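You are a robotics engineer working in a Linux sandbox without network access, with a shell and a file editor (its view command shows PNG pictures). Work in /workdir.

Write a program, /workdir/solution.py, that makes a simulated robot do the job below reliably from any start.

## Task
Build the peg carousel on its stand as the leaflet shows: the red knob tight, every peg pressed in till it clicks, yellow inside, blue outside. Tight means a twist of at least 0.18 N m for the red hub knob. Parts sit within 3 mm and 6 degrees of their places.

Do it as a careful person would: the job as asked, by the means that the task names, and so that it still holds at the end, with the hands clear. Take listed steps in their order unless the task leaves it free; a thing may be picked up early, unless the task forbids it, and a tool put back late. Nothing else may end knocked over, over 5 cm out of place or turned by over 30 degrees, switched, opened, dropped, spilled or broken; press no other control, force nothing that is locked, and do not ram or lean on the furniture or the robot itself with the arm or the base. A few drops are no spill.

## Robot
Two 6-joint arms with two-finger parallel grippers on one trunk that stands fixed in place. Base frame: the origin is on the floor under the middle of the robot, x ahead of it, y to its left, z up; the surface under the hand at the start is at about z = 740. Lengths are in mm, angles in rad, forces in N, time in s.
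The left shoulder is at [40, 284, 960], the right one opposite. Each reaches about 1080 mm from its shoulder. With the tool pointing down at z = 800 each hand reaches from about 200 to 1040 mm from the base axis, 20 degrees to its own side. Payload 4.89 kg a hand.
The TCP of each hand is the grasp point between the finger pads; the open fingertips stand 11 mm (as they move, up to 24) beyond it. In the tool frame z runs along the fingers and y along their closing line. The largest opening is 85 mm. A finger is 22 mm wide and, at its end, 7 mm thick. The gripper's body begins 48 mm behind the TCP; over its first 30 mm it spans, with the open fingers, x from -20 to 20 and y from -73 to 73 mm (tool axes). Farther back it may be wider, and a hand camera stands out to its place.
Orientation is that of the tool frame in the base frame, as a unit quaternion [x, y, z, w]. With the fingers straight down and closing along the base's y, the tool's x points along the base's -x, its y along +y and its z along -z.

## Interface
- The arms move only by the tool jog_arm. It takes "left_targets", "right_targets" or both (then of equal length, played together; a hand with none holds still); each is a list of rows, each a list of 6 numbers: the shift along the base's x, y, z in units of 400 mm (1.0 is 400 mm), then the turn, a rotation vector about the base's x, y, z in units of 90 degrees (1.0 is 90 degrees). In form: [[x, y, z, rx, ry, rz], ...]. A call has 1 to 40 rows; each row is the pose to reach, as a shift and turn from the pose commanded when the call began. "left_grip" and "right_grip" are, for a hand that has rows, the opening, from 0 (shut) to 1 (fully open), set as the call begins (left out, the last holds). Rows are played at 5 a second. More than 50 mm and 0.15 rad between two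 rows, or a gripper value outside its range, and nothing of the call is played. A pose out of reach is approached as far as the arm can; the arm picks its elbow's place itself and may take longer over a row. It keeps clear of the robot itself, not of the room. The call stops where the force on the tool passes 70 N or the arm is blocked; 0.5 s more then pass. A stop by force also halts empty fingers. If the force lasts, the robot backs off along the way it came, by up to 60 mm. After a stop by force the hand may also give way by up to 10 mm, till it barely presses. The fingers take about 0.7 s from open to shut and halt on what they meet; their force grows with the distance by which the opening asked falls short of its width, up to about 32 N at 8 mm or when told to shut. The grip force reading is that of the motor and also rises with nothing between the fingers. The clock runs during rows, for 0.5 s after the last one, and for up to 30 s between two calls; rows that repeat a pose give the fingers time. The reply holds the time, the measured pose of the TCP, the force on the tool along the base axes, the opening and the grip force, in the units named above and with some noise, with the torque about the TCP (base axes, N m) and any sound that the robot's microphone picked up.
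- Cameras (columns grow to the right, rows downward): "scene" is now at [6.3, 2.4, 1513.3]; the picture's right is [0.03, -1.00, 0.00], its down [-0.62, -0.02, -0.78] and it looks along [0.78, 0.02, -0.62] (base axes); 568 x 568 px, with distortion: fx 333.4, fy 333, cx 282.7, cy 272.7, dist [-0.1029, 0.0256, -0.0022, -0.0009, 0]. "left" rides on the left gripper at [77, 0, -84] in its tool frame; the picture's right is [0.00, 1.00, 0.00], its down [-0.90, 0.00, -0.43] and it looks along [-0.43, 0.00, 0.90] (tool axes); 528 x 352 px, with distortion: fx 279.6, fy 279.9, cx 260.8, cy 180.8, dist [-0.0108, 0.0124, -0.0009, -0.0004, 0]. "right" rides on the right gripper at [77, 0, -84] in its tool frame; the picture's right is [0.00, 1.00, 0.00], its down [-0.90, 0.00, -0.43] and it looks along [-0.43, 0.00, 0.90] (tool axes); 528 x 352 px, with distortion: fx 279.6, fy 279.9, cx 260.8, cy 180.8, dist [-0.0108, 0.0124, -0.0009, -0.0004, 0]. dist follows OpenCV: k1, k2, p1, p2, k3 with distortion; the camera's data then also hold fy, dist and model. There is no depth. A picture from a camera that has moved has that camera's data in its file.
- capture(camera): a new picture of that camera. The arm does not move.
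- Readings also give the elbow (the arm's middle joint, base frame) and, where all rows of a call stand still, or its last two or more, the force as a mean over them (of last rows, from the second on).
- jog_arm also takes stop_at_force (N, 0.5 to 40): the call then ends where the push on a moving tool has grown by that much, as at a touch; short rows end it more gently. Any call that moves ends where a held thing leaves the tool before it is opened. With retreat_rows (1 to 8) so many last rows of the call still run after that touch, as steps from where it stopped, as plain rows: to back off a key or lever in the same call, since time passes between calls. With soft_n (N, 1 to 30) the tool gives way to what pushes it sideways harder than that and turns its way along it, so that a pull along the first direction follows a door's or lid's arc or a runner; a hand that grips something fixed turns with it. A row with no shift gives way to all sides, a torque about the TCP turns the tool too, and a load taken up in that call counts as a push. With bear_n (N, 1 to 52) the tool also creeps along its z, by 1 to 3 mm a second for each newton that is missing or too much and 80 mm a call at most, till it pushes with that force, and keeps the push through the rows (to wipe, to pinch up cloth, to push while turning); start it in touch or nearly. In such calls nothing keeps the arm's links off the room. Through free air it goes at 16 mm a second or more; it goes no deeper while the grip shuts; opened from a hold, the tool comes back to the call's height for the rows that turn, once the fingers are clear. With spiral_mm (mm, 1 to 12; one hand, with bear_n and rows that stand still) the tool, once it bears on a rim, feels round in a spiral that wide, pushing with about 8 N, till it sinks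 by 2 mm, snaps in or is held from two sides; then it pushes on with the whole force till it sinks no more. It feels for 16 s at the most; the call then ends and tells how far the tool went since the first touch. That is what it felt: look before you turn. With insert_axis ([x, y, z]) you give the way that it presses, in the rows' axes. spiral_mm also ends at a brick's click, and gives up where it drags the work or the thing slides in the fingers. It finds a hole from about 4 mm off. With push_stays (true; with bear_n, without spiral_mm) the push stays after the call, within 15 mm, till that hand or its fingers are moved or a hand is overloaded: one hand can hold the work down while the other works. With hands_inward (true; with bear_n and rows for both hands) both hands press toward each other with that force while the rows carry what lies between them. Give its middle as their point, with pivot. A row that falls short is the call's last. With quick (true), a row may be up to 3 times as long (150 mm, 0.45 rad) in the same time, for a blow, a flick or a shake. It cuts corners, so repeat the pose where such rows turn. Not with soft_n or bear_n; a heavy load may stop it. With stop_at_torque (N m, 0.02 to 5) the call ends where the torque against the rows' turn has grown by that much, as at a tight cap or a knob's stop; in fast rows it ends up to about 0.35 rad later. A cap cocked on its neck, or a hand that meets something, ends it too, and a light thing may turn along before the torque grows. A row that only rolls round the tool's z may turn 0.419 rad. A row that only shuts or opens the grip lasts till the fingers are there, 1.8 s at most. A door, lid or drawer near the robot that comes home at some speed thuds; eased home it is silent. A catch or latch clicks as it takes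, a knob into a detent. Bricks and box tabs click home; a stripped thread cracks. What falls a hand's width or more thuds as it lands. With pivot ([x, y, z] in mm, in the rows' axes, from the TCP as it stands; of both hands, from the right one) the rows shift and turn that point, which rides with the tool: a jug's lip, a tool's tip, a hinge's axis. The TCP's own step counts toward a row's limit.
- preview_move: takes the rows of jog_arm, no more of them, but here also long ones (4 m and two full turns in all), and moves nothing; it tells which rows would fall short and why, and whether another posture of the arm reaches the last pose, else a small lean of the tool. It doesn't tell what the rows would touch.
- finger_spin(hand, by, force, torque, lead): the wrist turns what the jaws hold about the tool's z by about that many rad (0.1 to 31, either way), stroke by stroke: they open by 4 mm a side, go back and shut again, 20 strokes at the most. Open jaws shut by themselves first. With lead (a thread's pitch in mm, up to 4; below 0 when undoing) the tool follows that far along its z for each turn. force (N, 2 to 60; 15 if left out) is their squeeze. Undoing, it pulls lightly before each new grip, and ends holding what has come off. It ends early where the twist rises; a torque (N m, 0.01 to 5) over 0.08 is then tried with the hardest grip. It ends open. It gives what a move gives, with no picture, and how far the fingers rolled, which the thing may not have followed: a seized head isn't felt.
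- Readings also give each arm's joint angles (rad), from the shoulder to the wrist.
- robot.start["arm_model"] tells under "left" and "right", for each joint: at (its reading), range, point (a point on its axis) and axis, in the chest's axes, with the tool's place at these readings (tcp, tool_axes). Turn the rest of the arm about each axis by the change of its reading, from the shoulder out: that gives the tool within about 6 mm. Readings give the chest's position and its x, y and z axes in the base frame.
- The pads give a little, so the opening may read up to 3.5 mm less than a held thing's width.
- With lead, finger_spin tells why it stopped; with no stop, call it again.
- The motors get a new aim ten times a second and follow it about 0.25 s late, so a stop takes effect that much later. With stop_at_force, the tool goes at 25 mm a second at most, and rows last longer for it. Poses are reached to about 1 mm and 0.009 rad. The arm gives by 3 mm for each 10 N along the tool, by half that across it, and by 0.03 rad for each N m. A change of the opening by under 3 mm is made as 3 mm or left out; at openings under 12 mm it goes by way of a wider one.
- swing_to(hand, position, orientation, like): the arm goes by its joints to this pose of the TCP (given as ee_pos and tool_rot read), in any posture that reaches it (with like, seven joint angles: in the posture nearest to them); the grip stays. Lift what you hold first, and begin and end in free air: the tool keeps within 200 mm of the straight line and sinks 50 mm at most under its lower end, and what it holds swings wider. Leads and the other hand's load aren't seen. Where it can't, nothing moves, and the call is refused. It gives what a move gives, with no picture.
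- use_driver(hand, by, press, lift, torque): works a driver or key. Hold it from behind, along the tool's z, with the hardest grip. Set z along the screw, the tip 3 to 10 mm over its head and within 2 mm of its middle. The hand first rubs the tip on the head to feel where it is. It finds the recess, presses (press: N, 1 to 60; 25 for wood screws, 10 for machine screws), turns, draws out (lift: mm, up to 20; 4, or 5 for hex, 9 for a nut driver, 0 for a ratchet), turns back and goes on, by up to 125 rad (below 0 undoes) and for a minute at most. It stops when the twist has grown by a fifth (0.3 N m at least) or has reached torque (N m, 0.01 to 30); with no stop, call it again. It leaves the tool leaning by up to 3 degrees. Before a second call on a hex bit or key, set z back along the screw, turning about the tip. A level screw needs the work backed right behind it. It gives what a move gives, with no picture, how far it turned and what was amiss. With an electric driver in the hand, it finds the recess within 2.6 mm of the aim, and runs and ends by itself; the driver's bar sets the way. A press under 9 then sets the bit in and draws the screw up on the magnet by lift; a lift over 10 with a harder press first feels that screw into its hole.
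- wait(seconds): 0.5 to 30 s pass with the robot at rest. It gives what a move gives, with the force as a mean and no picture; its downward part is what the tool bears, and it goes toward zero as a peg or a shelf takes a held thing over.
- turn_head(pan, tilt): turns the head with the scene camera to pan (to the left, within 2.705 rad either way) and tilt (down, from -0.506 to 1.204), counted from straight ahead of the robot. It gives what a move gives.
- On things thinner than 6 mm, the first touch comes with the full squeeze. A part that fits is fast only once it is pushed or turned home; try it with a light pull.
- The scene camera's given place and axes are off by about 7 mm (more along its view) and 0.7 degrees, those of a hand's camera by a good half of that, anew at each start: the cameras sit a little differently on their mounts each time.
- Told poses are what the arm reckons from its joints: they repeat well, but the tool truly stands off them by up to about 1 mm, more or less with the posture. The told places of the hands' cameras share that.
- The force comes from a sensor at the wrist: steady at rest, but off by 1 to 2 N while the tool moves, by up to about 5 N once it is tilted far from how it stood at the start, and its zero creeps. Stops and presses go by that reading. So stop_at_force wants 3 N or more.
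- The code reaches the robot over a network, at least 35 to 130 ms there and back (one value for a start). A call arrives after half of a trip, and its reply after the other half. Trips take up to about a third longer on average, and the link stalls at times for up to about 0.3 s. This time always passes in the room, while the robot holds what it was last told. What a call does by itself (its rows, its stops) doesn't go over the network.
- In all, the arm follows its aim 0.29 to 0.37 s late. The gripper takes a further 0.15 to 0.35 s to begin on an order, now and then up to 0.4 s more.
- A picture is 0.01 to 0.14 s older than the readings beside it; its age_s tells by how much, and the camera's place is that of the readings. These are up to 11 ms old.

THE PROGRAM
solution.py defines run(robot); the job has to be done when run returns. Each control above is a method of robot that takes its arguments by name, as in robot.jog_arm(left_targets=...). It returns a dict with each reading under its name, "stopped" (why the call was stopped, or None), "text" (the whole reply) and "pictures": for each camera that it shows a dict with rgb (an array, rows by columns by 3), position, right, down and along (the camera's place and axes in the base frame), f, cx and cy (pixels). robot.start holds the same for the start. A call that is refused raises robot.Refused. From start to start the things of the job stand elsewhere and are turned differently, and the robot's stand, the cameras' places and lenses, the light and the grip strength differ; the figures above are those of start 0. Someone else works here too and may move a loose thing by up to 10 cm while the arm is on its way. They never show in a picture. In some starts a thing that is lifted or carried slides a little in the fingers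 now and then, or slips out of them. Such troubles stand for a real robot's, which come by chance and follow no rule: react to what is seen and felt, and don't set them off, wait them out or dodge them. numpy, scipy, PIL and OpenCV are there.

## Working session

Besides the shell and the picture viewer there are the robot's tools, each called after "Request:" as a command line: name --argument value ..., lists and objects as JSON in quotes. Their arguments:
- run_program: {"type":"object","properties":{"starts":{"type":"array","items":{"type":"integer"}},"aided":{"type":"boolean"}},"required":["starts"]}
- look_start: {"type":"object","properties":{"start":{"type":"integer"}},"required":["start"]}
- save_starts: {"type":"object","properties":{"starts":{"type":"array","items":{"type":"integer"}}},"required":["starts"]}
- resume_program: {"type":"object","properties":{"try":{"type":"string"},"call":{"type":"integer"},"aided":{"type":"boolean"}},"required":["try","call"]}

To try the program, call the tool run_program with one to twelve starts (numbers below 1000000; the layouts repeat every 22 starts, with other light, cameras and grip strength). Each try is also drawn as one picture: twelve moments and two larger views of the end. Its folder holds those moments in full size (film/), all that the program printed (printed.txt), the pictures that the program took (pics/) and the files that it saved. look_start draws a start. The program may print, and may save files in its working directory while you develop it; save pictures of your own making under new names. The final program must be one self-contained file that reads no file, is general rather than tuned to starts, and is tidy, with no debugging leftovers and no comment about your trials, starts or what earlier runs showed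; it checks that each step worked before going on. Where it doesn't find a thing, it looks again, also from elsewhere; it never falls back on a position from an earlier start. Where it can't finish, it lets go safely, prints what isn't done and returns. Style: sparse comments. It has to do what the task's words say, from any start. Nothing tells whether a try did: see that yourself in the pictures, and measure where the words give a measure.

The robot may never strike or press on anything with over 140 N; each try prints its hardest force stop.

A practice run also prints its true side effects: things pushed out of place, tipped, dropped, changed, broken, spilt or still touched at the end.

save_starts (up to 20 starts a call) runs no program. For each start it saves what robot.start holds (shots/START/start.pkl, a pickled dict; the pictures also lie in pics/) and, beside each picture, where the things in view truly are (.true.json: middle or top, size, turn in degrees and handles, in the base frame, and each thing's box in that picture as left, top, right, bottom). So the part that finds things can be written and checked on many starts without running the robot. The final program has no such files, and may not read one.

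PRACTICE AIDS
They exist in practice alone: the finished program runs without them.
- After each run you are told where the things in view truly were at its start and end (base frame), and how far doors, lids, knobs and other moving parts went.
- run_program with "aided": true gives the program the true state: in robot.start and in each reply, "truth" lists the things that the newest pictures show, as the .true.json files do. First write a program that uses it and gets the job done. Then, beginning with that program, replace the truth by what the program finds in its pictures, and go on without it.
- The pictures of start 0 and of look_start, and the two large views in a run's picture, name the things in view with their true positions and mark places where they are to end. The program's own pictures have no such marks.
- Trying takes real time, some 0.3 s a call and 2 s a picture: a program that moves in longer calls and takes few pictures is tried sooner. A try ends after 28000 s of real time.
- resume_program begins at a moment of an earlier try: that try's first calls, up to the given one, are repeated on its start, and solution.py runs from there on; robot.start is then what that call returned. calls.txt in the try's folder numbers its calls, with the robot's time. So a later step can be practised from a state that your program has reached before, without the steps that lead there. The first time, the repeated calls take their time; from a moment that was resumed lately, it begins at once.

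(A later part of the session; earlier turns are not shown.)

Request:
run_program --starts '[20,21,2200,2201,2203,2205,2207,2208,2212,2216,2220,2221]'

```text
start 20: the program ran to its end; ended at 307 s after 161 calls; force stops 0; side effects: none; picture: runs/026_start20/film.png
truly, at the start (base frame, mm): carousel arm middle [634.0, 462.0, 748.0], turned -70.0 degrees; carousel arm middle [582.0, 339.0, 748.0], turned -56.0 degrees; carousel arm middle [716.0, 479.0, 748.0], turned -82.0 degrees; carousel arm middle [765.0, 546.0, 748.0], turned -77.0 degrees; carousel arm middle [825.0, 470.0, 748.0], turned -75.0 degrees; carousel arm middle [913.0, 458.0, 748.0], turned -53.0 degrees; locking disc middle [1041.0, -16.0, 748.0], turned -70.0 degrees; red hub knob middle [1073.0, -98.0, 749.0], turned -52.0 degrees; yellow swivel peg middle [797.0, -19.0, 784.0], turned -84.0 degrees; yellow swivel peg middle [873.0, -167.0, 784.0], turned -84.0 degrees; yellow swivel peg middle [922.0, -58.0, 784.0], turned -84.0 degrees; yellow swivel peg middle [808.0, -122.0, 784.0], turned -84.0 degrees; yellow swivel peg middle [857.0, -12.0, 784.0], turned -84.0 degrees; yellow swivel peg middle [932.0, -161.0, 784.0], turned -84.0 degrees; blue swivel peg middle [862.0, -64.0, 784.0], turned -84.0 degrees; blue swivel peg middle [802.0, -70.0, 784.0], turned -84.0 degrees
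truly, at the end (base frame, mm): carousel arm middle [835.0, 103.0, 837.0], turned -76.0 degrees; carousel arm middle [901.0, 169.0, 837.0], turned -16.0 degrees; carousel arm middle [723.0, 219.0, 837.0], turned 164.0 degrees; carousel arm middle [745.0, 128.0, 837.0], turned -136.0 degrees; carousel arm middle [789.0, 284.0, 837.0], turned 104.0 degrees; carousel arm middle [878.0, 259.0, 837.0], turned 45.0 degrees; locking disc middle [1051.0, -33.0, 748.0], turned -70.0 degrees; red hub knob middle [1073.0, -98.0, 749.0], turned -52.0 degrees; yellow swivel peg middle [797.0, -19.0, 784.0], turned -84.0 degrees; yellow swivel peg middle [873.0, -167.0, 784.0], turned -84.0 degrees; yellow swivel peg middle [922.0, -58.0, 784.0], turned -84.0 degrees; yellow swivel peg middle [808.0, -122.0, 784.0], turned -84.0 degrees; yellow swivel peg middle [857.0, -12.0, 784.0], turned -84.0 degrees; yellow swivel peg middle [932.0, -161.0, 784.0], turned -84.0 degrees; blue swivel peg middle [862.0, -64.0, 784.0], turned -84.0 degrees; blue swivel peg middle [802.0, -70.0, 784.0], turned -84.0 degrees
Setback: no teal disc can be found and reached.
Setback: no teal disc can be found and reached.
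Setback: no teal disc can be found and reached.
Setback: no teal disc can be found and reached.
Setback: no teal disc can be found and reached.
Setback: no teal disc can be found and reached.
Setback: no teal disc can be found and reached.
Not done: no teal disc can be found and reached; 1 x teal disc not fitted; 1 x red knob not fitted; 6 x yellow peg not fitted; 6 x blue peg not fitted.

start 21: the program ran to its end; ended at 1008 s after 533 calls; force stops 0; side effects: none; picture: runs/026_start21/film.png
truly, at the start (base frame, mm): carousel arm middle [669.0, 262.0, 748.0], turned -72.0 degrees; carousel arm middle [784.0, 312.0, 748.0], turned -92.0 degrees; carousel arm middle [837.0, 206.0, 748.0], turned -81.0 degrees; carousel arm middle [888.0, 292.0, 748.0], turned -93.0 degrees; carousel arm middle [931.0, 229.0, 748.0], turned -95.0 degrees; carousel arm middle [1063.0, 263.0, 748.0], turned -118.0 degrees; locking disc middle [963.0, -235.0, 748.0], turned -97.0 degrees; red hub knob middle [984.0, -420.0, 749.0], turned -60.0 degrees; yellow swivel peg middle [749.0, -271.0, 784.0], turned -124.0 degrees; yellow swivel peg middle [712.0, -434.0, 784.0], turned -124.0 degrees; yellow swivel peg middle [819.0, -381.0, 784.0], turned -124.0 degrees; yellow swivel peg middle [691.0, -357.0, 784.0], turned -124.0 degrees; yellow swivel peg middle [799.0, -305.0, 784.0], turned -124.0 degrees; yellow swivel peg middle [761.0, -468.0, 784.0], turned -124.0 degrees; blue swivel peg middle [770.0, -348.0, 784.0], turned -124.0 degrees; blue swivel peg middle [720.0, -314.0, 784.0], turned -124.0 degrees
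truly, at the end (base frame, mm): carousel arm middle [847.0, 62.0, 837.0], turned 89.0 degrees; carousel arm middle [766.0, 17.0, 837.0], turned 149.0 degrees; carousel arm middle [764.0, -76.0, 837.0], turned -151.0 degrees; carousel arm middle [923.0, -81.0, 837.0], turned -32.0 degrees; carousel arm middle [927.0, 13.0, 837.0], turned 29.0 degrees; carousel arm middle [843.0, -124.0, 837.0], turned -91.0 degrees; locking disc middle [845.0, -31.0, 853.0], turned -75.0 degrees; red hub knob middle [845.0, -31.0, 870.0], turned -53.0 degrees; yellow swivel peg middle [762.0, -77.0, 873.0], turned -152.0 degrees; yellow swivel peg middle [929.0, 14.0, 873.0], turned -151.0 degrees; yellow swivel peg middle [843.0, -126.0, 873.0], turned -91.0 degrees; yellow swivel peg middle [925.0, -82.0, 873.0], turned 149.0 degrees; yellow swivel peg middle [764.0, 18.0, 873.0], turned 148.0 degrees; yellow swivel peg middle [847.0, 64.0, 873.0], turned -91.0 degrees; blue swivel peg middle [842.0, -186.0, 873.0], turned -91.0 degrees; blue swivel peg middle [712.0, 49.0, 873.0], turned 149.0 degrees
Setback: the white arm is not where it was.
The carousel is built.

start 2200: the program ran to its end; ended at 1009 s after 540 calls; force stops 0; side effects: none; picture: runs/026_start2200/film.png
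truly, at the start (base frame, mm): carousel arm middle [642.0, 235.0, 748.0], turned -109.0 degrees; carousel arm middle [736.0, 263.0, 748.0], turned -76.0 degrees; carousel arm middle [813.0, 344.0, 748.0], turned -92.0 degrees; carousel arm middle [861.0, 313.0, 748.0], turned -86.0 degrees; carousel arm middle [898.0, 328.0, 748.0], turned -89.0 degrees; carousel arm middle [945.0, 283.0, 748.0], turned -84.0 degrees; locking disc middle [1083.0, -162.0, 748.0], turned -100.0 degrees; red hub knob middle [973.0, -271.0, 749.0], turned -81.0 degrees; yellow swivel peg middle [677.0, -250.0, 784.0], turned -78.0 degrees; yellow swivel peg middle [768.0, -391.0, 784.0], turned -78.0 degrees; yellow swivel peg middle [805.0, -276.0, 784.0], turned -78.0 degrees; yellow swivel peg middle [698.0, -352.0, 784.0], turned -78.0 degrees; yellow swivel peg middle [736.0, -238.0, 784.0], turned -78.0 degrees; yellow swivel peg middle [826.0, -378.0, 784.0], turned -78.0 degrees; blue swivel peg middle [746.0, -289.0, 784.0], turned -78.0 degrees; blue swivel peg middle [688.0, -301.0, 784.0], turned -78.0 degrees
truly, at the end (base frame, mm): carousel arm middle [909.0, -10.0, 837.0], turned -28.0 degrees; carousel arm middle [825.0, 127.0, 837.0], turned 92.0 degrees; carousel arm middle [746.0, 79.0, 837.0], turned 152.0 degrees; carousel arm middle [829.0, -59.0, 837.0], turned -89.0 degrees; carousel arm middle [907.0, 83.0, 837.0], turned 31.0 degrees; carousel arm middle [748.0, -14.0, 837.0], turned -148.0 degrees; locking disc middle [827.0, 34.0, 853.0], turned -92.0 degrees; red hub knob middle [827.0, 35.0, 870.0], turned -92.0 degrees; yellow swivel peg middle [825.0, 129.0, 873.0], turned -90.0 degrees; yellow swivel peg middle [829.0, -61.0, 873.0], turned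 91.0 degrees; yellow swivel peg middle [911.0, -11.0, 873.0], turned -29.0 degrees; yellow swivel peg middle [746.0, -15.0, 873.0], turned 30.0 degrees; yellow swivel peg middle [909.0, 84.0, 873.0], turned 31.0 degrees; yellow swivel peg middle [744.0, 79.0, 873.0], turned -29.0 degrees; blue swivel peg middle [960.0, 115.0, 873.0], turned 31.0 degrees; blue swivel peg middle [823.0, 189.0, 873.0], turned -89.0 degrees
The carousel is built.

start 2201: the program ran to its end; ended at 1231 s after 655 calls; force stops 0; side effects: none; picture: runs/026_start2201/film.png
truly, at the start (base frame, mm): carousel arm middle [734.0, 76.0, 748.0], turned -85.0 degrees; carousel arm middle [820.0, 138.0, 748.0], turned -103.0 degrees; carousel arm middle [849.0, 116.0, 748.0], turned -102.0 degrees; carousel arm middle [890.0, 99.0, 748.0], turned -102.0 degrees; carousel arm middle [1023.0, 35.0, 748.0], turned -115.0 degrees; carousel arm middle [962.0, 112.0, 748.0], turned -97.0 degrees; locking disc middle [975.0, -470.0, 748.0], turned -79.0 degrees; red hub knob middle [818.0, -499.0, 749.0], turned -85.0 degrees; yellow swivel peg middle [583.0, -440.0, 784.0], turned -78.0 degrees; yellow swivel peg middle [674.0, -580.0, 784.0], turned -78.0 degrees; yellow swivel peg middle [711.0, -466.0, 784.0], turned -78.0 degrees; yellow swivel peg middle [604.0, -542.0, 784.0], turned -78.0 degrees; yellow swivel peg middle [641.0, -428.0, 784.0], turned -78.0 degrees; yellow swivel peg middle [733.0, -568.0, 784.0], turned -78.0 degrees; blue swivel peg middle [652.0, -479.0, 784.0], turned -78.0 degrees; blue swivel peg middle [593.0, -491.0, 784.0], turned -78.0 degrees
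truly, at the end (base frame, mm): carousel arm middle [885.0, -157.0, 837.0], turned 17.0 degrees; carousel arm middle [727.0, -122.0, 837.0], turned 138.0 degrees; carousel arm middle [707.0, -213.0, 837.0], turned -162.0 degrees; carousel arm middle [816.0, -93.0, 837.0], turned 78.0 degrees; carousel arm middle [777.0, -276.0, 837.0], turned -101.0 degrees; carousel arm middle [864.0, -247.0, 837.0], turned -42.0 degrees; locking disc middle [796.0, -184.0, 853.0], turned -66.0 degrees; red hub knob middle [796.0, -185.0, 870.0], turned -87.0 degrees; yellow swivel peg middle [816.0, -92.0, 873.0], turned 77.0 degrees; yellow swivel peg middle [725.0, -120.0, 873.0], turned -42.0 degrees; yellow swivel peg middle [705.0, -213.0, 873.0], turned 17.0 degrees; yellow swivel peg middle [886.0, -156.0, 873.0], turned 18.0 degrees; yellow swivel peg middle [776.0, -278.0, 873.0], turned 78.0 degrees; yellow swivel peg middle [866.0, -248.0, 873.0], turned -43.0 degrees; blue swivel peg middle [944.0, -138.0, 873.0], turned 18.0 degrees; blue swivel peg middle [828.0, -33.0, 873.0], turned 78.0 degrees
The carousel is built.

start 2203: the program ran to its end; ended at 1046 s after 556 calls; force stops 0; side effects: none; picture: runs/026_start2203/film.png
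truly, at the start (base frame, mm): carousel arm middle [675.0, 180.0, 748.0], turned -128.0 degrees; carousel arm middle [776.0, 236.0, 748.0], turned -100.0 degrees; carousel arm middle [830.0, 253.0, 748.0], turned -90.0 degrees; carousel arm middle [874.0, 259.0, 748.0], turned -94.0 degrees; carousel arm middle [920.0, 306.0, 748.0], turned -96.0 degrees; carousel arm middle [1041.0, 224.0, 748.0], turned -102.0 degrees; locking disc middle [970.0, -242.0, 748.0], turned -107.0 degrees; red hub knob middle [1000.0, -347.0, 749.0], turned -115.0 degrees; yellow swivel peg middle [645.0, -264.0, 784.0], turned -55.0 degrees; yellow swivel peg middle [784.0, -358.0, 784.0], turned -55.0 degrees; yellow swivel peg middle [773.0, -238.0, 784.0], turned -55.0 degrees; yellow swivel peg middle [705.0, -349.0, 784.0], turned -55.0 degrees; yellow swivel peg middle [695.0, -230.0, 784.0], turned -55.0 degrees; yellow swivel peg middle [833.0, -323.0, 784.0], turned -55.0 degrees; blue swivel peg middle [724.0, -272.0, 784.0], turned -55.0 degrees; blue swivel peg middle [675.0, -307.0, 784.0], turned -55.0 degrees
truly, at the end (base frame, mm): carousel arm middle [818.0, -120.0, 837.0], turned -93.0 degrees; carousel arm middle [746.0, 24.0, 837.0], turned 147.0 degrees; carousel arm middle [828.0, 66.0, 837.0], turned 87.0 degrees; carousel arm middle [740.0, -68.0, 837.0], turned -153.0 degrees; carousel arm middle [906.0, 15.0, 837.0], turned 27.0 degrees; carousel arm middle [901.0, -79.0, 837.0], turned -34.0 degrees; locking disc middle [823.0, -27.0, 853.0], turned -86.0 degrees; red hub knob middle [823.0, -27.0, 870.0], turned -100.0 degrees; yellow swivel peg middle [828.0, 68.0, 873.0], turned -94.0 degrees; yellow swivel peg middle [818.0, -122.0, 873.0],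 turned 87.0 degrees; yellow swivel peg middle [738.0, -69.0, 873.0], turned 26.0 degrees; yellow swivel peg middle [908.0, 16.0, 873.0], turned 27.0 degrees; yellow swivel peg middle [744.0, 25.0, 873.0], turned -34.0 degrees; yellow swivel peg middle [903.0, -80.0, 873.0], turned -33.0 degrees; blue swivel peg middle [694.0, 57.0, 873.0], turned -33.0 degrees; blue swivel peg middle [831.0, 128.0, 873.0], turned -93.0 degrees
Setback: the white arm is not where it was.
Setback: the teal disc has slipped out.
The carousel is built.

start 2205: the program ran to its end; ended at 328 s after 172 calls; force stops 0; side effects: none; picture: runs/026_start2205/film.png
truly, at the start (base frame, mm): carousel arm middle [594.0, 396.0, 748.0], turned -68.0 degrees; carousel arm middle [661.0, 415.0, 748.0], turned -58.0 degrees; carousel arm middle [719.0, 464.0, 748.0], turned -84.0 degrees; carousel arm middle [778.0, 469.0, 748.0], turned -79.0 degrees; carousel arm middle [924.0, 466.0, 748.0], turned -56.0 degrees; carousel arm middle [822.0, 533.0, 748.0], turned -60.0 degrees; locking disc middle [997.0, 14.0, 748.0], turned -75.0 degrees; red hub knob middle [1061.0, -83.0, 749.0], turned -69.0 degrees; yellow swivel peg middle [802.0, -71.0, 784.0], turned -102.0 degrees; yellow swivel peg middle [829.0, -236.0, 784.0], turned -102.0 degrees; yellow swivel peg middle [909.0, -146.0, 784.0], turned -102.0 degrees; yellow swivel peg middle [781.0, -172.0, 784.0], turned -102.0 degrees; yellow swivel peg middle [861.0, -83.0, 784.0], turned -102.0 degrees; yellow swivel peg middle [888.0, -248.0, 784.0], turned -102.0 degrees; blue swivel peg middle [850.0, -134.0, 784.0], turned -102.0 degrees; blue swivel peg middle [792.0, -122.0, 784.0], turned -102.0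 degrees
truly, at the end (base frame, mm): carousel arm middle [784.0, 271.0, 837.0], turned 103.0 degrees; carousel arm middle [873.0, 245.0, 837.0], turned 43.0 degrees; carousel arm middle [717.0, 208.0, 837.0], turned 163.0 degrees; carousel arm middle [738.0, 118.0, 837.0], turned -137.0 degrees; carousel arm middle [894.0, 154.0, 837.0], turned -17.0 degrees; carousel arm middle [826.0, 90.0, 837.0], turned -77.0 degrees; locking disc middle [1020.0, 79.0, 748.0], turned -74.0 degrees; red hub knob middle [1061.0, -83.0, 749.0], turned -69.0 degrees; yellow swivel peg middle [802.0, -71.0, 784.0], turned -102.0 degrees; yellow swivel peg middle [829.0, -236.0, 784.0], turned -102.0 degrees; yellow swivel peg middle [909.0, -146.0, 784.0], turned -102.0 degrees; yellow swivel peg middle [781.0, -172.0, 784.0], turned -102.0 degrees; yellow swivel peg middle [861.0, -83.0, 784.0], turned -102.0 degrees; yellow swivel peg middle [888.0, -248.0, 784.0], turned -102.0 degrees; blue swivel peg middle [850.0, -134.0, 784.0], turned -102.0 degrees; blue swivel peg middle [792.0, -122.0, 784.0], turned -102.0 degrees
Setback: the white arm did not come up.
Setback: the teal disc is not where it was.
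Setback: no teal disc can be found and reached.
Setback: no teal disc can be found and reached.
Setback: no teal disc can be found and reached.
Setback: no teal disc can be found and reached.
Setback: no teal disc can be found and reached.
Setback: no teal disc can be found and reached.
Not done: no teal disc can be found and reached; 1 x teal disc not fitted; 1 x red knob not fitted; 6 x yellow peg not fitted; 6 x blue peg not fitted.

start 2207: the program ran to its end; ended at 1113 s after 581 calls; force stops 0; side effects: none; picture: runs/026_start2207/film.png
truly, at the start (base frame, mm): carousel arm middle [705.0, 321.0, 748.0], turned -77.0 degrees; carousel arm middle [757.0, 344.0, 748.0], turned -85.0 degrees; carousel arm middle [800.0, 295.0, 748.0], turned -89.0 degrees; carousel arm middle [848.0, 395.0, 748.0], turned -84.0 degrees; carousel arm middle [1004.0, 261.0, 748.0], turned -81.0 degrees; carousel arm middle [920.0, 412.0, 748.0], turned -77.0 degrees; locking disc middle [994.0, -163.0, 748.0], turned -76.0 degrees; red hub knob middle [955.0, -317.0, 749.0], turned -88.0 degrees; yellow swivel peg middle [688.0, -181.0, 784.0], turned -59.0 degrees; yellow swivel peg middle [821.0, -282.0, 784.0], turned -59.0 degrees; yellow swivel peg middle [817.0, -162.0, 784.0], turned -59.0 degrees; yellow swivel peg middle [742.0, -269.0, 784.0], turned -59.0 degrees; yellow swivel peg middle [739.0, -149.0, 784.0], turned -59.0 degrees; yellow swivel peg middle [872.0, -251.0, 784.0], turned -59.0 degrees; blue swivel peg middle [766.0, -194.0, 784.0], turned -59.0 degrees; blue swivel peg middle [715.0, -225.0, 784.0], turned -59.0 degrees
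truly, at the end (base frame, mm): carousel arm middle [837.0, -33.0, 837.0], turned -86.0 degrees; carousel arm middle [753.0, 9.0, 837.0], turned -146.0 degrees; carousel arm middle [908.0, 111.0, 837.0], turned 34.0 degrees; carousel arm middle [747.0, 102.0, 837.0], turned 154.0 degrees; carousel arm middle [914.0, 19.0, 837.0], turned -26.0 degrees; carousel arm middle [826.0, 153.0, 837.0], turned 93.0 degrees; locking disc middle [831.0, 60.0, 853.0], turned -68.0 degrees; red hub knob middle [831.0, 60.0, 870.0], turned -113.0 degrees; yellow swivel peg middle [826.0, 155.0, 873.0], turned -87.0 degrees; yellow swivel peg middle [916.0, 18.0, 873.0], turned -27.0 degrees; yellow swivel peg middle [751.0, 8.0, 873.0], turned 33.0 degrees; yellow swivel peg middle [910.0, 112.0, 873.0], turned 33.0 degrees; yellow swivel peg middle [746.0, 103.0, 873.0], turned -27.0 degrees; yellow swivel peg middle [837.0, -35.0, 873.0], turned 93.0 degrees; blue swivel peg middle [701.0, -26.0, 873.0], turned 34.0 degrees; blue swivel peg middle [824.0, 215.0, 873.0], turned -86.0 degrees
The carousel is built.

start 2208: the program ran to its end; ended at 939 s after 488 calls; force stops 0; side effects: none; picture: runs/026_start2208/film.png
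truly, at the start (base frame, mm): carousel arm middle [461.0, 513.0, 748.0], turned -56.0 degrees; carousel arm middle [484.0, 641.0, 748.0], turned -27.0 degrees; carousel arm middle [542.0, 695.0, 748.0], turned -57.0 degrees; carousel arm middle [569.0, 730.0, 748.0], turned -57.0 degrees; carousel arm middle [715.0, 732.0, 748.0], turned -55.0 degrees; carousel arm middle [671.0, 698.0, 748.0], turned -44.0 degrees; locking disc middle [924.0, 390.0, 748.0], turned -30.0 degrees; red hub knob middle [965.0, 266.0, 749.0], turned -37.0 degrees; yellow swivel peg middle [770.0, 180.0, 784.0], turned -52.0 degrees; yellow swivel peg middle [914.0, 95.0, 784.0], turned -52.0 degrees; yellow swivel peg middle [896.0, 213.0, 784.0], turned -52.0 degrees; yellow swivel peg middle [834.0, 98.0, 784.0], turned -52.0 degrees; yellow swivel peg middle [817.0, 217.0, 784.0], turned -52.0 degrees; yellow swivel peg middle [961.0, 132.0, 784.0], turned -52.0 degrees; blue swivel peg middle [849.0, 176.0, 784.0], turned -52.0 degrees; blue swivel peg middle [802.0, 139.0, 784.0], turned -52.0 degrees
truly, at the end (base frame, mm): carousel arm middle [762.0, 381.0, 837.0], turned -56.0 degrees; carousel arm middle [803.0, 463.0, 837.0], turned 4.0 degrees; carousel arm middle [618.0, 452.0, 837.0], turned -176.0 degrees; carousel arm middle [669.0, 375.0, 837.0], turned -116.0 degrees; carousel arm middle [659.0, 536.0, 837.0], turned 124.0 degrees; carousel arm middle [752.0, 541.0, 837.0], turned 64.0 degrees; locking disc middle [711.0, 458.0, 853.0], turned -12.0 degrees; red hub knob middle [711.0, 458.0, 870.0], turned -19.0 degrees; yellow swivel peg middle [668.0, 373.0, 873.0], turned 63.0 degrees; yellow swivel peg middle [763.0, 379.0, 873.0], turned -56.0 degrees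; yellow swivel peg middle [753.0, 543.0, 873.0], turned 63.0 degrees; yellow swivel peg middle [616.0, 452.0, 873.0], turned 4.0 degrees; yellow swivel peg middle [805.0, 463.0, 873.0], turned 2.0 degrees; yellow swivel peg middle [658.0, 538.0, 873.0], turned -57.0 degrees; blue swivel peg middle [779.0, 597.0, 873.0], turned 64.0 degrees; blue swivel peg middle [641.0, 319.0, 873.0], turned 64.0 degrees
Setback: the white arm is not where it was.
The carousel is built.

start 2212: the program ran to its end; ended at 1026 s after 543 calls; force stops 0; side effects: none; picture: runs/026_start2212/film.png
truly, at the start (base frame, mm): carousel arm middle [714.0, 371.0, 748.0], turned -94.0 degrees; carousel arm middle [780.0, 333.0, 748.0], turned -85.0 degrees; carousel arm middle [818.0, 367.0, 748.0], turned -89.0 degrees; carousel arm middle [858.0, 356.0, 748.0], turned -89.0 degrees; carousel arm middle [1007.0, 270.0, 748.0], turned -74.0 degrees; carousel arm middle [925.0, 413.0, 748.0], turned -77.0 degrees; locking disc middle [1050.0, -172.0, 748.0], turned -55.0 degrees; red hub knob middle [947.0, -287.0, 749.0], turned -87.0 degrees; yellow swivel peg middle [717.0, -169.0, 784.0], turned -71.0 degrees; yellow swivel peg middle [823.0, -297.0, 784.0], turned -71.0 degrees; yellow swivel peg middle [847.0, -180.0, 784.0], turned -71.0 degrees; yellow swivel peg middle [750.0, -267.0, 784.0], turned -71.0 degrees; yellow swivel peg middle [774.0, -150.0, 784.0], turned -71.0 degrees; yellow swivel peg middle [880.0, -278.0, 784.0], turned -71.0 degrees; blue swivel peg middle [790.0, -199.0, 784.0], turned -71.0 degrees; blue swivel peg middle [733.0, -218.0, 784.0], turned -71.0 degrees
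truly, at the end (base frame, mm): carousel arm middle [767.0, 101.0, 837.0], turned 154.0 degrees; carousel arm middle [928.0, 110.0, 837.0], turned 33.0 degrees; carousel arm middle [856.0, -34.0, 837.0], turned -86.0 degrees; carousel arm middle [772.0, 8.0, 837.0], turned -147.0 degrees; carousel arm middle [933.0, 17.0, 837.0], turned -26.0 degrees; carousel arm middle [845.0, 152.0, 837.0], turned 94.0 degrees; locking disc middle [851.0, 59.0, 853.0], turned -54.0 degrees; red hub knob middle [850.0, 59.0, 870.0], turned -68.0 degrees; yellow swivel peg middle [845.0, 154.0, 873.0], turned -87.0 degrees; yellow swivel peg middle [935.0, 16.0, 873.0], turned -27.0 degrees; yellow swivel peg middle [765.0, 102.0, 873.0], turned -27.0 degrees; yellow swivel peg middle [930.0, 111.0, 873.0], turned 33.0 degrees; yellow swivel peg middle [771.0, 7.0, 873.0], turned 33.0 degrees; yellow swivel peg middle [856.0, -36.0, 873.0], turned 93.0 degrees; blue swivel peg middle [711.0, 129.0, 873.0], turned -27.0 degrees; blue swivel peg middle [841.0, 214.0, 873.0], turned -86.0 degrees
Setback: the white arm is not where it was.
The carousel is built.

start 2216: the program ran to its end; ended at 960 s after 520 calls; force stops 0; side effects: none; picture: runs/026_start2216/film.png
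truly, at the start (base frame, mm): carousel arm middle [711.0, -73.0, 748.0], turned -112.0 degrees; carousel arm middle [756.0, -182.0, 748.0], turned -97.0 degrees; carousel arm middle [862.0, -148.0, 748.0], turned -119.0 degrees; carousel arm middle [903.0, -166.0, 748.0], turned -124.0 degrees; carousel arm middle [944.0, -181.0, 748.0], turned -124.0 degrees; carousel arm middle [937.0, -289.0, 748.0], turned -113.0 degrees; locking disc middle [704.0, -711.0, 748.0], turned -119.0 degrees; red hub knob middle [598.0, -755.0, 749.0], turned -110.0 degrees; yellow swivel peg middle [517.0, -504.0, 784.0], turned -135.0 degrees; yellow swivel peg middle [450.0, -657.0, 784.0], turned -135.0 degrees; yellow swivel peg middle [566.0, -626.0, 784.0], turned -135.0 degrees; yellow swivel peg middle [444.0, -578.0, 784.0], turned -135.0 degrees; yellow swivel peg middle [560.0, -546.0, 784.0], turned -135.0 degrees; yellow swivel peg middle [493.0, -699.0, 784.0], turned -135.0 degrees; blue swivel peg middle [523.0, -583.0, 784.0], turned -135.0 degrees; blue swivel peg middle [480.0, -541.0, 784.0], turned -135.0 degrees
truly, at the end (base frame, mm): carousel arm middle [756.0, -340.0, 837.0], turned 61.0 degrees; carousel arm middle [803.0, -421.0, 837.0], turned 0.0 degrees; carousel arm middle [755.0, -502.0, 837.0], turned -61.0 degrees; carousel arm middle [663.0, -340.0, 837.0], turned 121.0 degrees; carousel arm middle [617.0, -420.0, 837.0], turned -180.0 degrees; carousel arm middle [662.0, -500.0, 837.0], turned -120.0 degrees; locking disc middle [709.0, -421.0, 853.0], turned -96.0 degrees; red hub knob middle [710.0, -420.0, 870.0], turned -104.0 degrees; yellow swivel peg middle [615.0, -420.0, 873.0], turned 179.0 degrees; yellow swivel peg middle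 [661.0, -502.0, 873.0], turned 60.0 degrees; yellow swivel peg middle [756.0, -504.0, 873.0], turned 118.0 degrees; yellow swivel peg middle [757.0, -338.0, 873.0], turned -121.0 degrees; yellow swivel peg middle [805.0, -421.0, 873.0], turned 180.0 degrees; yellow swivel peg middle [662.0, -339.0, 873.0], turned -60.0 degrees; blue swivel peg middle [555.0, -420.0, 873.0], turned 180.0 degrees; blue swivel peg middle [785.0, -556.0, 873.0], turned 121.0 degrees
Setback: the blue peg has slipped out.
The carousel is built.

start 2220: the program ran to its end; ended at 317 s after 163 calls; force stops 0; side effects: none; picture: runs/026_start2220/film.png
truly, at the start (base frame, mm): carousel arm middle [634.0, 462.0, 748.0], turned -70.0 degrees; carousel arm middle [582.0, 339.0, 748.0], turned -56.0 degrees; carousel arm middle [716.0, 479.0, 748.0], turned -82.0 degrees; carousel arm middle [765.0, 546.0, 748.0], turned -77.0 degrees; carousel arm middle [825.0, 470.0, 748.0], turned -75.0 degrees; carousel arm middle [913.0, 458.0, 748.0], turned -53.0 degrees; locking disc middle [1041.0, -16.0, 748.0], turned -70.0 degrees; red hub knob middle [1073.0, -98.0, 749.0], turned -52.0 degrees; yellow swivel peg middle [797.0, -19.0, 784.0], turned -84.0 degrees; yellow swivel peg middle [873.0, -167.0, 784.0], turned -84.0 degrees; yellow swivel peg middle [922.0, -58.0, 784.0], turned -84.0 degrees; yellow swivel peg middle [808.0, -122.0, 784.0], turned -84.0 degrees; yellow swivel peg middle [857.0, -12.0, 784.0], turned -84.0 degrees; yellow swivel peg middle [932.0, -161.0, 784.0], turned -84.0 degrees; blue swivel peg middle [862.0, -64.0, 784.0], turned -84.0 degrees; blue swivel peg middle [802.0, -70.0, 784.0], turned -84.0 degrees
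truly, at the end (base frame, mm): carousel arm middle [835.0, 104.0, 837.0], turned -76.0 degrees; carousel arm middle [902.0, 169.0, 837.0], turned -16.0 degrees; carousel arm middle [723.0, 219.0, 837.0], turned 164.0 degrees; carousel arm middle [746.0, 129.0, 837.0], turned -136.0 degrees; carousel arm middle [789.0, 284.0, 837.0], turned 105.0 degrees; carousel arm middle [878.0, 259.0, 837.0], turned 44.0 degrees; locking disc middle [1050.0, -33.0, 748.0], turned -70.0 degrees; red hub knob middle [1073.0, -98.0, 749.0], turned -52.0 degrees; yellow swivel peg middle [797.0, -19.0, 784.0], turned -84.0 degrees; yellow swivel peg middle [873.0, -167.0, 784.0], turned -84.0 degrees; yellow swivel peg middle [922.0, -58.0, 784.0], turned -84.0 degrees; yellow swivel peg middle [808.0, -122.0, 784.0], turned -84.0 degrees; yellow swivel peg middle [857.0, -12.0, 784.0], turned -84.0 degrees; yellow swivel peg middle [932.0, -161.0, 784.0], turned -84.0 degrees; blue swivel peg middle [862.0, -64.0, 784.0], turned -84.0 degrees; blue swivel peg middle [802.0, -70.0, 784.0], turned -84.0 degrees
Setback: no teal disc can be found and reached.
Setback: no teal disc can be found and reached.
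Setback: no teal disc can be found and reached.
Setback: no teal disc can be found and reached.
Setback: no teal disc can be found and reached.
Setback: no teal disc can be found and reached.
Setback: no teal disc can be found and reached.
Not done: no teal disc can be found and reached; 1 x teal disc not fitted; 1 x red knob not fitted; 6 x yellow peg not fitted; 6 x blue peg not fitted.

start 2221: the program ran to its end; ended at 1048 s after 567 calls; force stops 0; side effects: none; picture: runs/026_start2221/film.png
truly, at the start (base frame, mm): carousel arm middle [669.0, 262.0, 748.0], turned -72.0 degrees; carousel arm middle [784.0, 312.0, 748.0], turned -92.0 degrees; carousel arm middle [837.0, 206.0, 748.0], turned -81.0 degrees; carousel arm middle [888.0, 292.0, 748.0], turned -93.0 degrees; carousel arm middle [931.0, 229.0, 748.0], turned -95.0 degrees; carousel arm middle [1063.0, 263.0, 748.0], turned -118.0 degrees; locking disc middle [963.0, -235.0, 748.0], turned -97.0 degrees; red hub knob middle [984.0, -420.0, 749.0], turned -60.0 degrees; yellow swivel peg middle [749.0, -271.0, 784.0], turned -124.0 degrees; yellow swivel peg middle [712.0, -434.0, 784.0], turned -124.0 degrees; yellow swivel peg middle [819.0, -381.0, 784.0], turned -124.0 degrees; yellow swivel peg middle [691.0, -357.0, 784.0], turned -124.0 degrees; yellow swivel peg middle [799.0, -305.0, 784.0], turned -124.0 degrees; yellow swivel peg middle [761.0, -468.0, 784.0], turned -124.0 degrees; blue swivel peg middle [770.0, -348.0, 784.0], turned -124.0 degrees; blue swivel peg middle [720.0, -314.0, 784.0], turned -124.0 degrees
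truly, at the end (base frame, mm): carousel arm middle [846.0, 60.0, 837.0], turned 89.0 degrees; carousel arm middle [765.0, 16.0, 837.0], turned 149.0 degrees; carousel arm middle [763.0, -77.0, 837.0], turned -151.0 degrees; carousel arm middle [926.0, 11.0, 837.0], turned 28.0 degrees; carousel arm middle [923.0, -81.0, 837.0], turned -32.0 degrees; carousel arm middle [842.0, -125.0, 837.0], turned -91.0 degrees; locking disc middle [845.0, -32.0, 853.0], turned -75.0 degrees; red hub knob middle [845.0, -32.0, 870.0], turned -52.0 degrees; yellow swivel peg middle [761.0, -78.0, 873.0], turned -152.0 degrees; yellow swivel peg middle [928.0, 12.0, 873.0], turned -151.0 degrees; yellow swivel peg middle [847.0, 62.0, 873.0], turned -92.0 degrees; yellow swivel peg middle [842.0, -127.0, 873.0], turned -92.0 degrees; yellow swivel peg middle [925.0, -82.0, 873.0], turned 148.0 degrees; blue swivel peg middle [712.0, 49.0, 873.0], turned 149.0 degrees; blue swivel peg middle [841.0, -187.0, 873.0], turned -91.0 degrees; blue swivel peg middle [977.0, -114.0, 873.0], turned 148.0 degrees
Setback: the white arm is not where it was.
Setback: the white arm did not come up.
Setback: the white arm has slipped out.
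The carousel is built.
```

```bash
cd /workdir; ls; wc -l src/*; cat src/45_hand.py src/46_bench.py
```

```text
dev
pics
runs
shots
solution.py
src
start0
  314 src/10_geometry.py
   92 src/20_view.py
  172 src/30_fit.py
  132 src/40_spot.py
   96 src/45_hand.py
  192 src/46_bench.py
  317 src/47_plan.py
  329 src/50_job.py
  216 src/60_steps.py
 1860 total


class Setback(Exception):
    """A step did not work, but may on another try. thing is what may not be where it was thought to be."""

    def __init__(self, what, thing=None):
        super().__init__(what)
        self.thing = thing


class Hand:
    def __init__(self, robot, side):
        self.robot, self.side, self.kin = robot, side, Kinematics(side)
        self.mount, self.gain = np.zeros(6), 1.0
        self.held = self.grip = None
        self.clicks = 0
        self.read(robot.start)
        self.aim = self.pose

    def read(self, reply):
        turn = Rotation.from_quat(reply[f"{self.side}_tool_rot"]).as_rotvec()
        self.pose = frame(reply[f"{self.side}_ee_pos"], turn)
        self.opening = reply[f"{self.side}_opening"]
        self.force = np.array(reply[f"{self.side}_wrist_force"], float)
        self.stopped = reply.get("stopped") or ""
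        self.clicks += any(line.startswith("heard") and "snap" in line for line in reply.get("text", "").splitlines())
        if self.held:
            self.held.pose = self.pose @ self.grip

    def call(self, control, **arguments):
        try:
            self.read(getattr(self.robot, control)(**arguments))
        except self.robot.Refused as refusal:
            raise Setback(f"the {self.side} arm refused a move: {refusal}") from refusal

    def play(self, path, opening=None, **options):
        """Runs through poses, and tells whether it got to the end."""
        if opening is not None:
            options[f"{self.side}_grip"] = float(np.clip(opening / 85, 0, 1))
        for first in range(0, len(path), 22):
            poses = np.array(path[first:first + 22])
            rows = np.c_[(poses[:, :3, 3] - self.aim[:3, 3]) / 400, turn_between(self.aim, poses) / (np.pi / 2)]
            self.call("jog_arm", **{f"{self.side}_targets": rows.tolist()}, **options)
            if self.stopped or "bear_n" in options:
                self.aim = self.pose
                return not self.stopped
            # Rows count from the commanded pose, which the measured one scatters about while the tool is unloaded.
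            shift, turn = self.pose[:3, 3] - poses[-1, :3, 3], turn_between(poses[-1], self.pose)
            trust = 0.3 * (not options and np.linalg.norm(self.force) < 3.5)
            self.aim = shifted(poses[-1], trust * shift)
            self.aim[:3, :3] = frame(turn=trust * turn)[:3, :3] @ self.aim[:3, :3]
        return True

    def spin(self, by, **options):
        self.call("finger_spin", hand=self.side, by=by, **options)
        self.aim = self.pose

    def line(self, goal, step=20.0, **options):
        return self.play(straight(self.aim, goal, step), **options)

    def set_opening(self, opening):
        self.play([self.aim], opening)

    def ease(self):
        """Takes the load off the tool by asking it to stay where it is."""
        self.line(shifted(self.pose, np.clip(self.force * 0.03, -1, 1)))

    def take(self, thing):
        self.held, self.grip = thing, inverse(self.pose) @ thing.pose

    def is_empty(self):
        return self.opening < 5

    def check_hold(self):
        if self.held and self.is_empty():
            raise Setback(f"the {self.held.name} has slipped out")

    def over(self, goal, height):
        """The tool's pose with the held part that high above a goal."""
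        return shifted(goal, height * UP) @ inverse(self.grip)

    def look(self):
        picture = self.robot.capture(camera=self.side)["pictures"][self.side]
        return View(picture, self.pose, self.opening, self.mount, self.gain)

    def load(self):
        """The gripper and what it holds, as balls in the tool frame."""
        balls = gripper_balls(self.opening)
        return np.vstack([balls, carried(self.grip, BALLS[self.held.kind])]) if self.held else balls

    def links(self, T):
        points = self.kin.forward(self.kin.joints(T))[1][0]
        return np.c_[points, np.full(len(points), 62.0)]

    def room(self, T, balls, obstacles):
        return min(obstacles.room(carried(T, balls)), obstacles.room(self.links(T)))


STOCK = {("arm", "white"): 6, ("disc", "teal"): 1, ("knob", "red"): 1, ("peg", "yellow"): 6, ("peg", "blue"): 6}


class Bench:
    """What is known of the things on the table. Doubted ones count only as obstacles."""

    def __init__(self, stand):
        self.stand = Thing("stand", stand, "wood")
        self.things, self.doubted = [self.stand], []
        self.grid = level_grid(stand[:2, 3], 640, 4.0, TABLE)
        self.bare, self.paper = np.zeros((2, *self.grid.shape[:2]), np.float32)
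        self.facing = np.arctan2(stand[1, 3], stand[0, 3])

    def all(self, kind, colour=None):
        return [t for t in self.things if t.kind == kind and colour in (None, t.colour)]

    def loose(self, kind, colour=None):
        return [t for t in self.all(kind, colour) if not t.fitted_to]

    def fitted(self, kind, colour=None):
        return [t for t in self.all(kind, colour) if t.fitted_to]

    def missing(self):
        return [sort for sort, count in STOCK.items() if len(self.all(*sort)) < count]

    def doubt(self, thing):
        if thing in self.things:
            self.things.remove(thing)
            self.doubted.append(thing)

    def riders(self, base):
        if base.kind == "block":
            return [peg for peg in map(self.peg_in, self.holes()) if peg]
        return [t for t in self.things if t.fitted_to is base]

    def move(self, base, pose):
        """Gives a thing a new pose, along with what it carries."""
        for thing in self.riders(base):
            self.move(thing, pose @ inverse(base.pose) @ thing.pose)
        base.pose = pose

    def holes(self):
        return [block.pose @ flat(x, y, BLOCK_HEIGHT - STEM) for block in self.all("block") for x, y in BLOCK_HOLES]

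    def peg_in(self, hole):
        return next((peg for peg in self.all("peg") if not peg.rest and gap_between(peg.pose, hole)[0] < 10), None)

    def map_ground(self, view):
        for ground, name in ((self.bare, "table"), (self.paper, "white")):
            mask, seen = view.sample(view.masks[name], self.grid)
            np.maximum(ground, cv2.blur(mask * seen, (3, 3)), out=ground)

    def on_bare_table(self, points, margin):
        inside = cv2.distanceTransform(np.uint8(self.bare > 0.7), cv2.DIST_L2, 5) * 4.0
        return View.pick(inside, (points - self.grid[0, 0])[..., 1::-1] / 4.0) > margin

    def find_leaflet(self):
        pose = spot_leaflet(self.grid, self.paper * (1 - self.bare), self.bare, self.facing)
        if pose is not None:
            self.things.append(Thing("leaflet", pose, "white"))

    @staticmethod
    def cover(view, things, spare=1):
        """A mask of where these things show."""
        mask = np.zeros_like(view.clear)
        for thing in things:
            for body in BODIES[thing.kind]:
                points = apply(thing.pose, body)
                if ((points - view.eye) @ view.pose[:3, 2]).mean() > 20:
                    view.paint(mask, points, 1)
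        return cv2.dilate(mask, np.ones((2 * spare + 1,) * 2, np.uint8))

    def hidden(self, view, thing):
        """A mask of what may stand between the camera and a thing."""
        def in_front(other):
            nearer = np.hypot(*(other.middle - view.eye)[:2]) < np.hypot(*(thing.middle - view.eye)[:2]) - 8
            rise = other.middle[2] - thing.middle[2]
            return rise > (-40 if nearer and other.kind == thing.kind == "peg" else 6)

        return self.cover(view, [other for other in self.things if other is not thing and in_front(other)])

    def fit(self, views, thing, give, reaches=(5, 3, 2), axes=None, yaws=(0,)):
        """The pose near its known one that agrees best with these views, and how well it does."""
        masks = [self.hidden(view, thing) for view in views]
        if thing.kind == "knob" and not thing.rest:
            give, yaws = (*give[:5], 0.3), (0, -15, 15)

        def match(pose, reach):
            return [e for view, mask in zip(views, masks) for e in thing_edges(thing, view, pose, reach, mask)]

        fits = [fit_pose(match, thing.pose @ flat(0, 0, 0, yaw * DEG), give, reaches, axes) for yaw in yaws]
        return max(fits, key=lambda fit: fit[1])

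    def in_view(self, view, thing, marks=None):
        marks = MARKS[thing.kind] if marks is None else marks
        hidden, seen = view.sample(self.hidden(view, thing), apply(thing.pose, marks))
        return (seen & (hidden < 0.5)).mean()

    @staticmethod
    def shows(view, thing, colour):
        mask, seen = view.sample(view.masks[colour], apply(thing.pose, MARKS[thing.kind]))
        return (mask * seen).mean()

    @staticmethod
    def face_agrees(view, thing):
        """Whether holes show as the pose has it: an arm has its sockets on top, the knob its hole below."""
        def hole_at(x, top):
            rings = (apply(thing.pose, circle(radius, top * upright, x)) for radius in (1.5, 5.5))
            inner, outer = (np.median(view.sample(view.rgb[..., 0], ring)[0]) for ring in rings)
            return inner < 0.75 * outer

        upright = thing.pose[2, 2] > 0
        if thing.kind not in ("arm", "knob") or abs(thing.pose[2, 2]) < 0.8:
            return True
        if thing.kind == "knob":
            return upright != hole_at(0, KNOB_HEIGHT)
        return not upright or any(hole_at(x, SOCKET_HEIGHT) for x in SOCKETS.values())

    def notice(self, view):
        """Brings the things that stand upright on the table or in a hole up to date with a picture."""
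        self.map_ground(view)
        for thing in self.loose("arm") + self.loose("disc") + self.loose("knob"):
            if self.shows(view, thing, "table") > 0.6:
                self.things.remove(thing)
        spotted = [Thing("arm", pose, "white") for pose in spot_arms(view, TABLE)]
        spotted += [Thing("disc", pose, "teal") for pose in spot_round(view, "teal", 44, TABLE, 4)]
        spotted += [Thing("knob", pose, "red") for pose in spot_round(view, "red", 15, TABLE, KNOB_HEIGHT)]
        spotted += [Thing("block", pose, "wood") for pose in spot_block(view, self.stand.pose)]
        for thing in spotted:
            if self.in_view(view, thing) > 0.8:
                thing.pose, share = self.fit([view], thing, (30, 30, 0, 0, 0, 0.3))
                if share > 0.7 and self.face_agrees(view, thing):
                    self.enter(thing)
        self.notice_pegs(view, self.holes())
        self.notice_pegs(view, [arm.pose @ flat(x, 0, 9) for arm in self.fitted("arm") for x in SOCKETS.values()])

    def enter(self, new):
        known = sorted(self.loose(new.kind, new.colour), key=lambda old: np.linalg.norm(old.middle - new.middle))
        if new.kind == "block" and known:
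            self.move(known[0], min(turned_round(new.pose, 2), key=lambda pose: gap_between(pose, known[0].pose)[1]))
        elif known and (new.kind != "arm" or np.linalg.norm(known[0].middle - new.middle) < 11):
            known[0].pose = new.pose
        else:
            self.things.append(new)

    def notice_pegs(self, view, holes):
        for hole, colour in itertools.product(holes, SOCKETS):
            peg = Thing("peg", hole, colour)
            if ("peg", colour) not in self.missing() or self.peg_in(hole):
                continue
            if self.shows(view, peg, colour) > 0.2 and self.in_view(view, peg) > 0.5:
                square = self.fit([view], peg, (1, 1, 1, 0.02, 0.02, 0))
                turned = self.fit([view], peg, (0.5, 0.5, 1, 0.02, 0.02, 0.2), yaws=range(0, 180, 30))
                peg.pose, share = turned if turned[1] > square[1] + 0.12 else square
                if share > 0.75:
                    self.things.append(peg)

    def unexplained(self, view, colour, level):
        """A mask of where a colour shows over this level with no known thing to account for it."""
        known = [t for t in self.things if t.colour == colour or t.kind == "leaflet"]
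        return view.masks[colour] * (1 - self.cover(view, known + [self.stand] * (level < TABLE + 50), 2))

    def spot_stray(self, views, kind, colour):
        """Where a part seems to lie on the table, the block or the stand, or None."""
        best = (0.17, None)
        for level, radius in ((TABLE, 650), (TABLE + BLOCK_HEIGHT, 650), (TABLE + STAND_HEIGHT, 230)):
            grid = ground_below(views[0], level + 8, 2.0)
            image = votes(views, [self.unexplained(view, colour, level) for view in views], grid)
            score, pose = spot_patch(grid, image * (np.linalg.norm(grid - self.stand.middle, axis=-1) < radius), kind)
            if score > best[0]:
                best = (score, pose)
        return best[1]

    def notice_stray(self, views, kind, colour, near):
        """Finds a part in any pose, from several views of the place where it fell."""
        lying = self.spot_stray(views, kind, colour)
        spots, found = [near if lying is None else lying], []
        if kind in ("arm", "peg"):
            masks = [self.unexplained(view, colour, float(near[2, 3])) for view in views]
            spots += spot_slanted(views, masks, near[:3, 3], kind)
        give = (10, 10, 10, 0.25 if kind == "disc" else 0.01, 0.25, 0.3)
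        for spot, rest in itertools.product(spots, RESTS[kind][kind == "peg":]):
            for pose in turned_round(spot @ flat(0, 0, -8), 8 if kind == "knob" and abs(rest[2, 2]) < 0.5 else 2):
                part = Thing(kind, pose @ rest, colour)
                part.pose, share = self.fit(views, part, give, (12, 8, 5, 3, 2), spot)
                if sum(self.in_view(view, part) for view in views if self.face_agrees(view, part)) > 1.2:
                    found.append((share, part))
        share, part = max(found, key=lambda item: item[0], default=(0, None))
        if share > 0.55:
            self.things.append(part)
```

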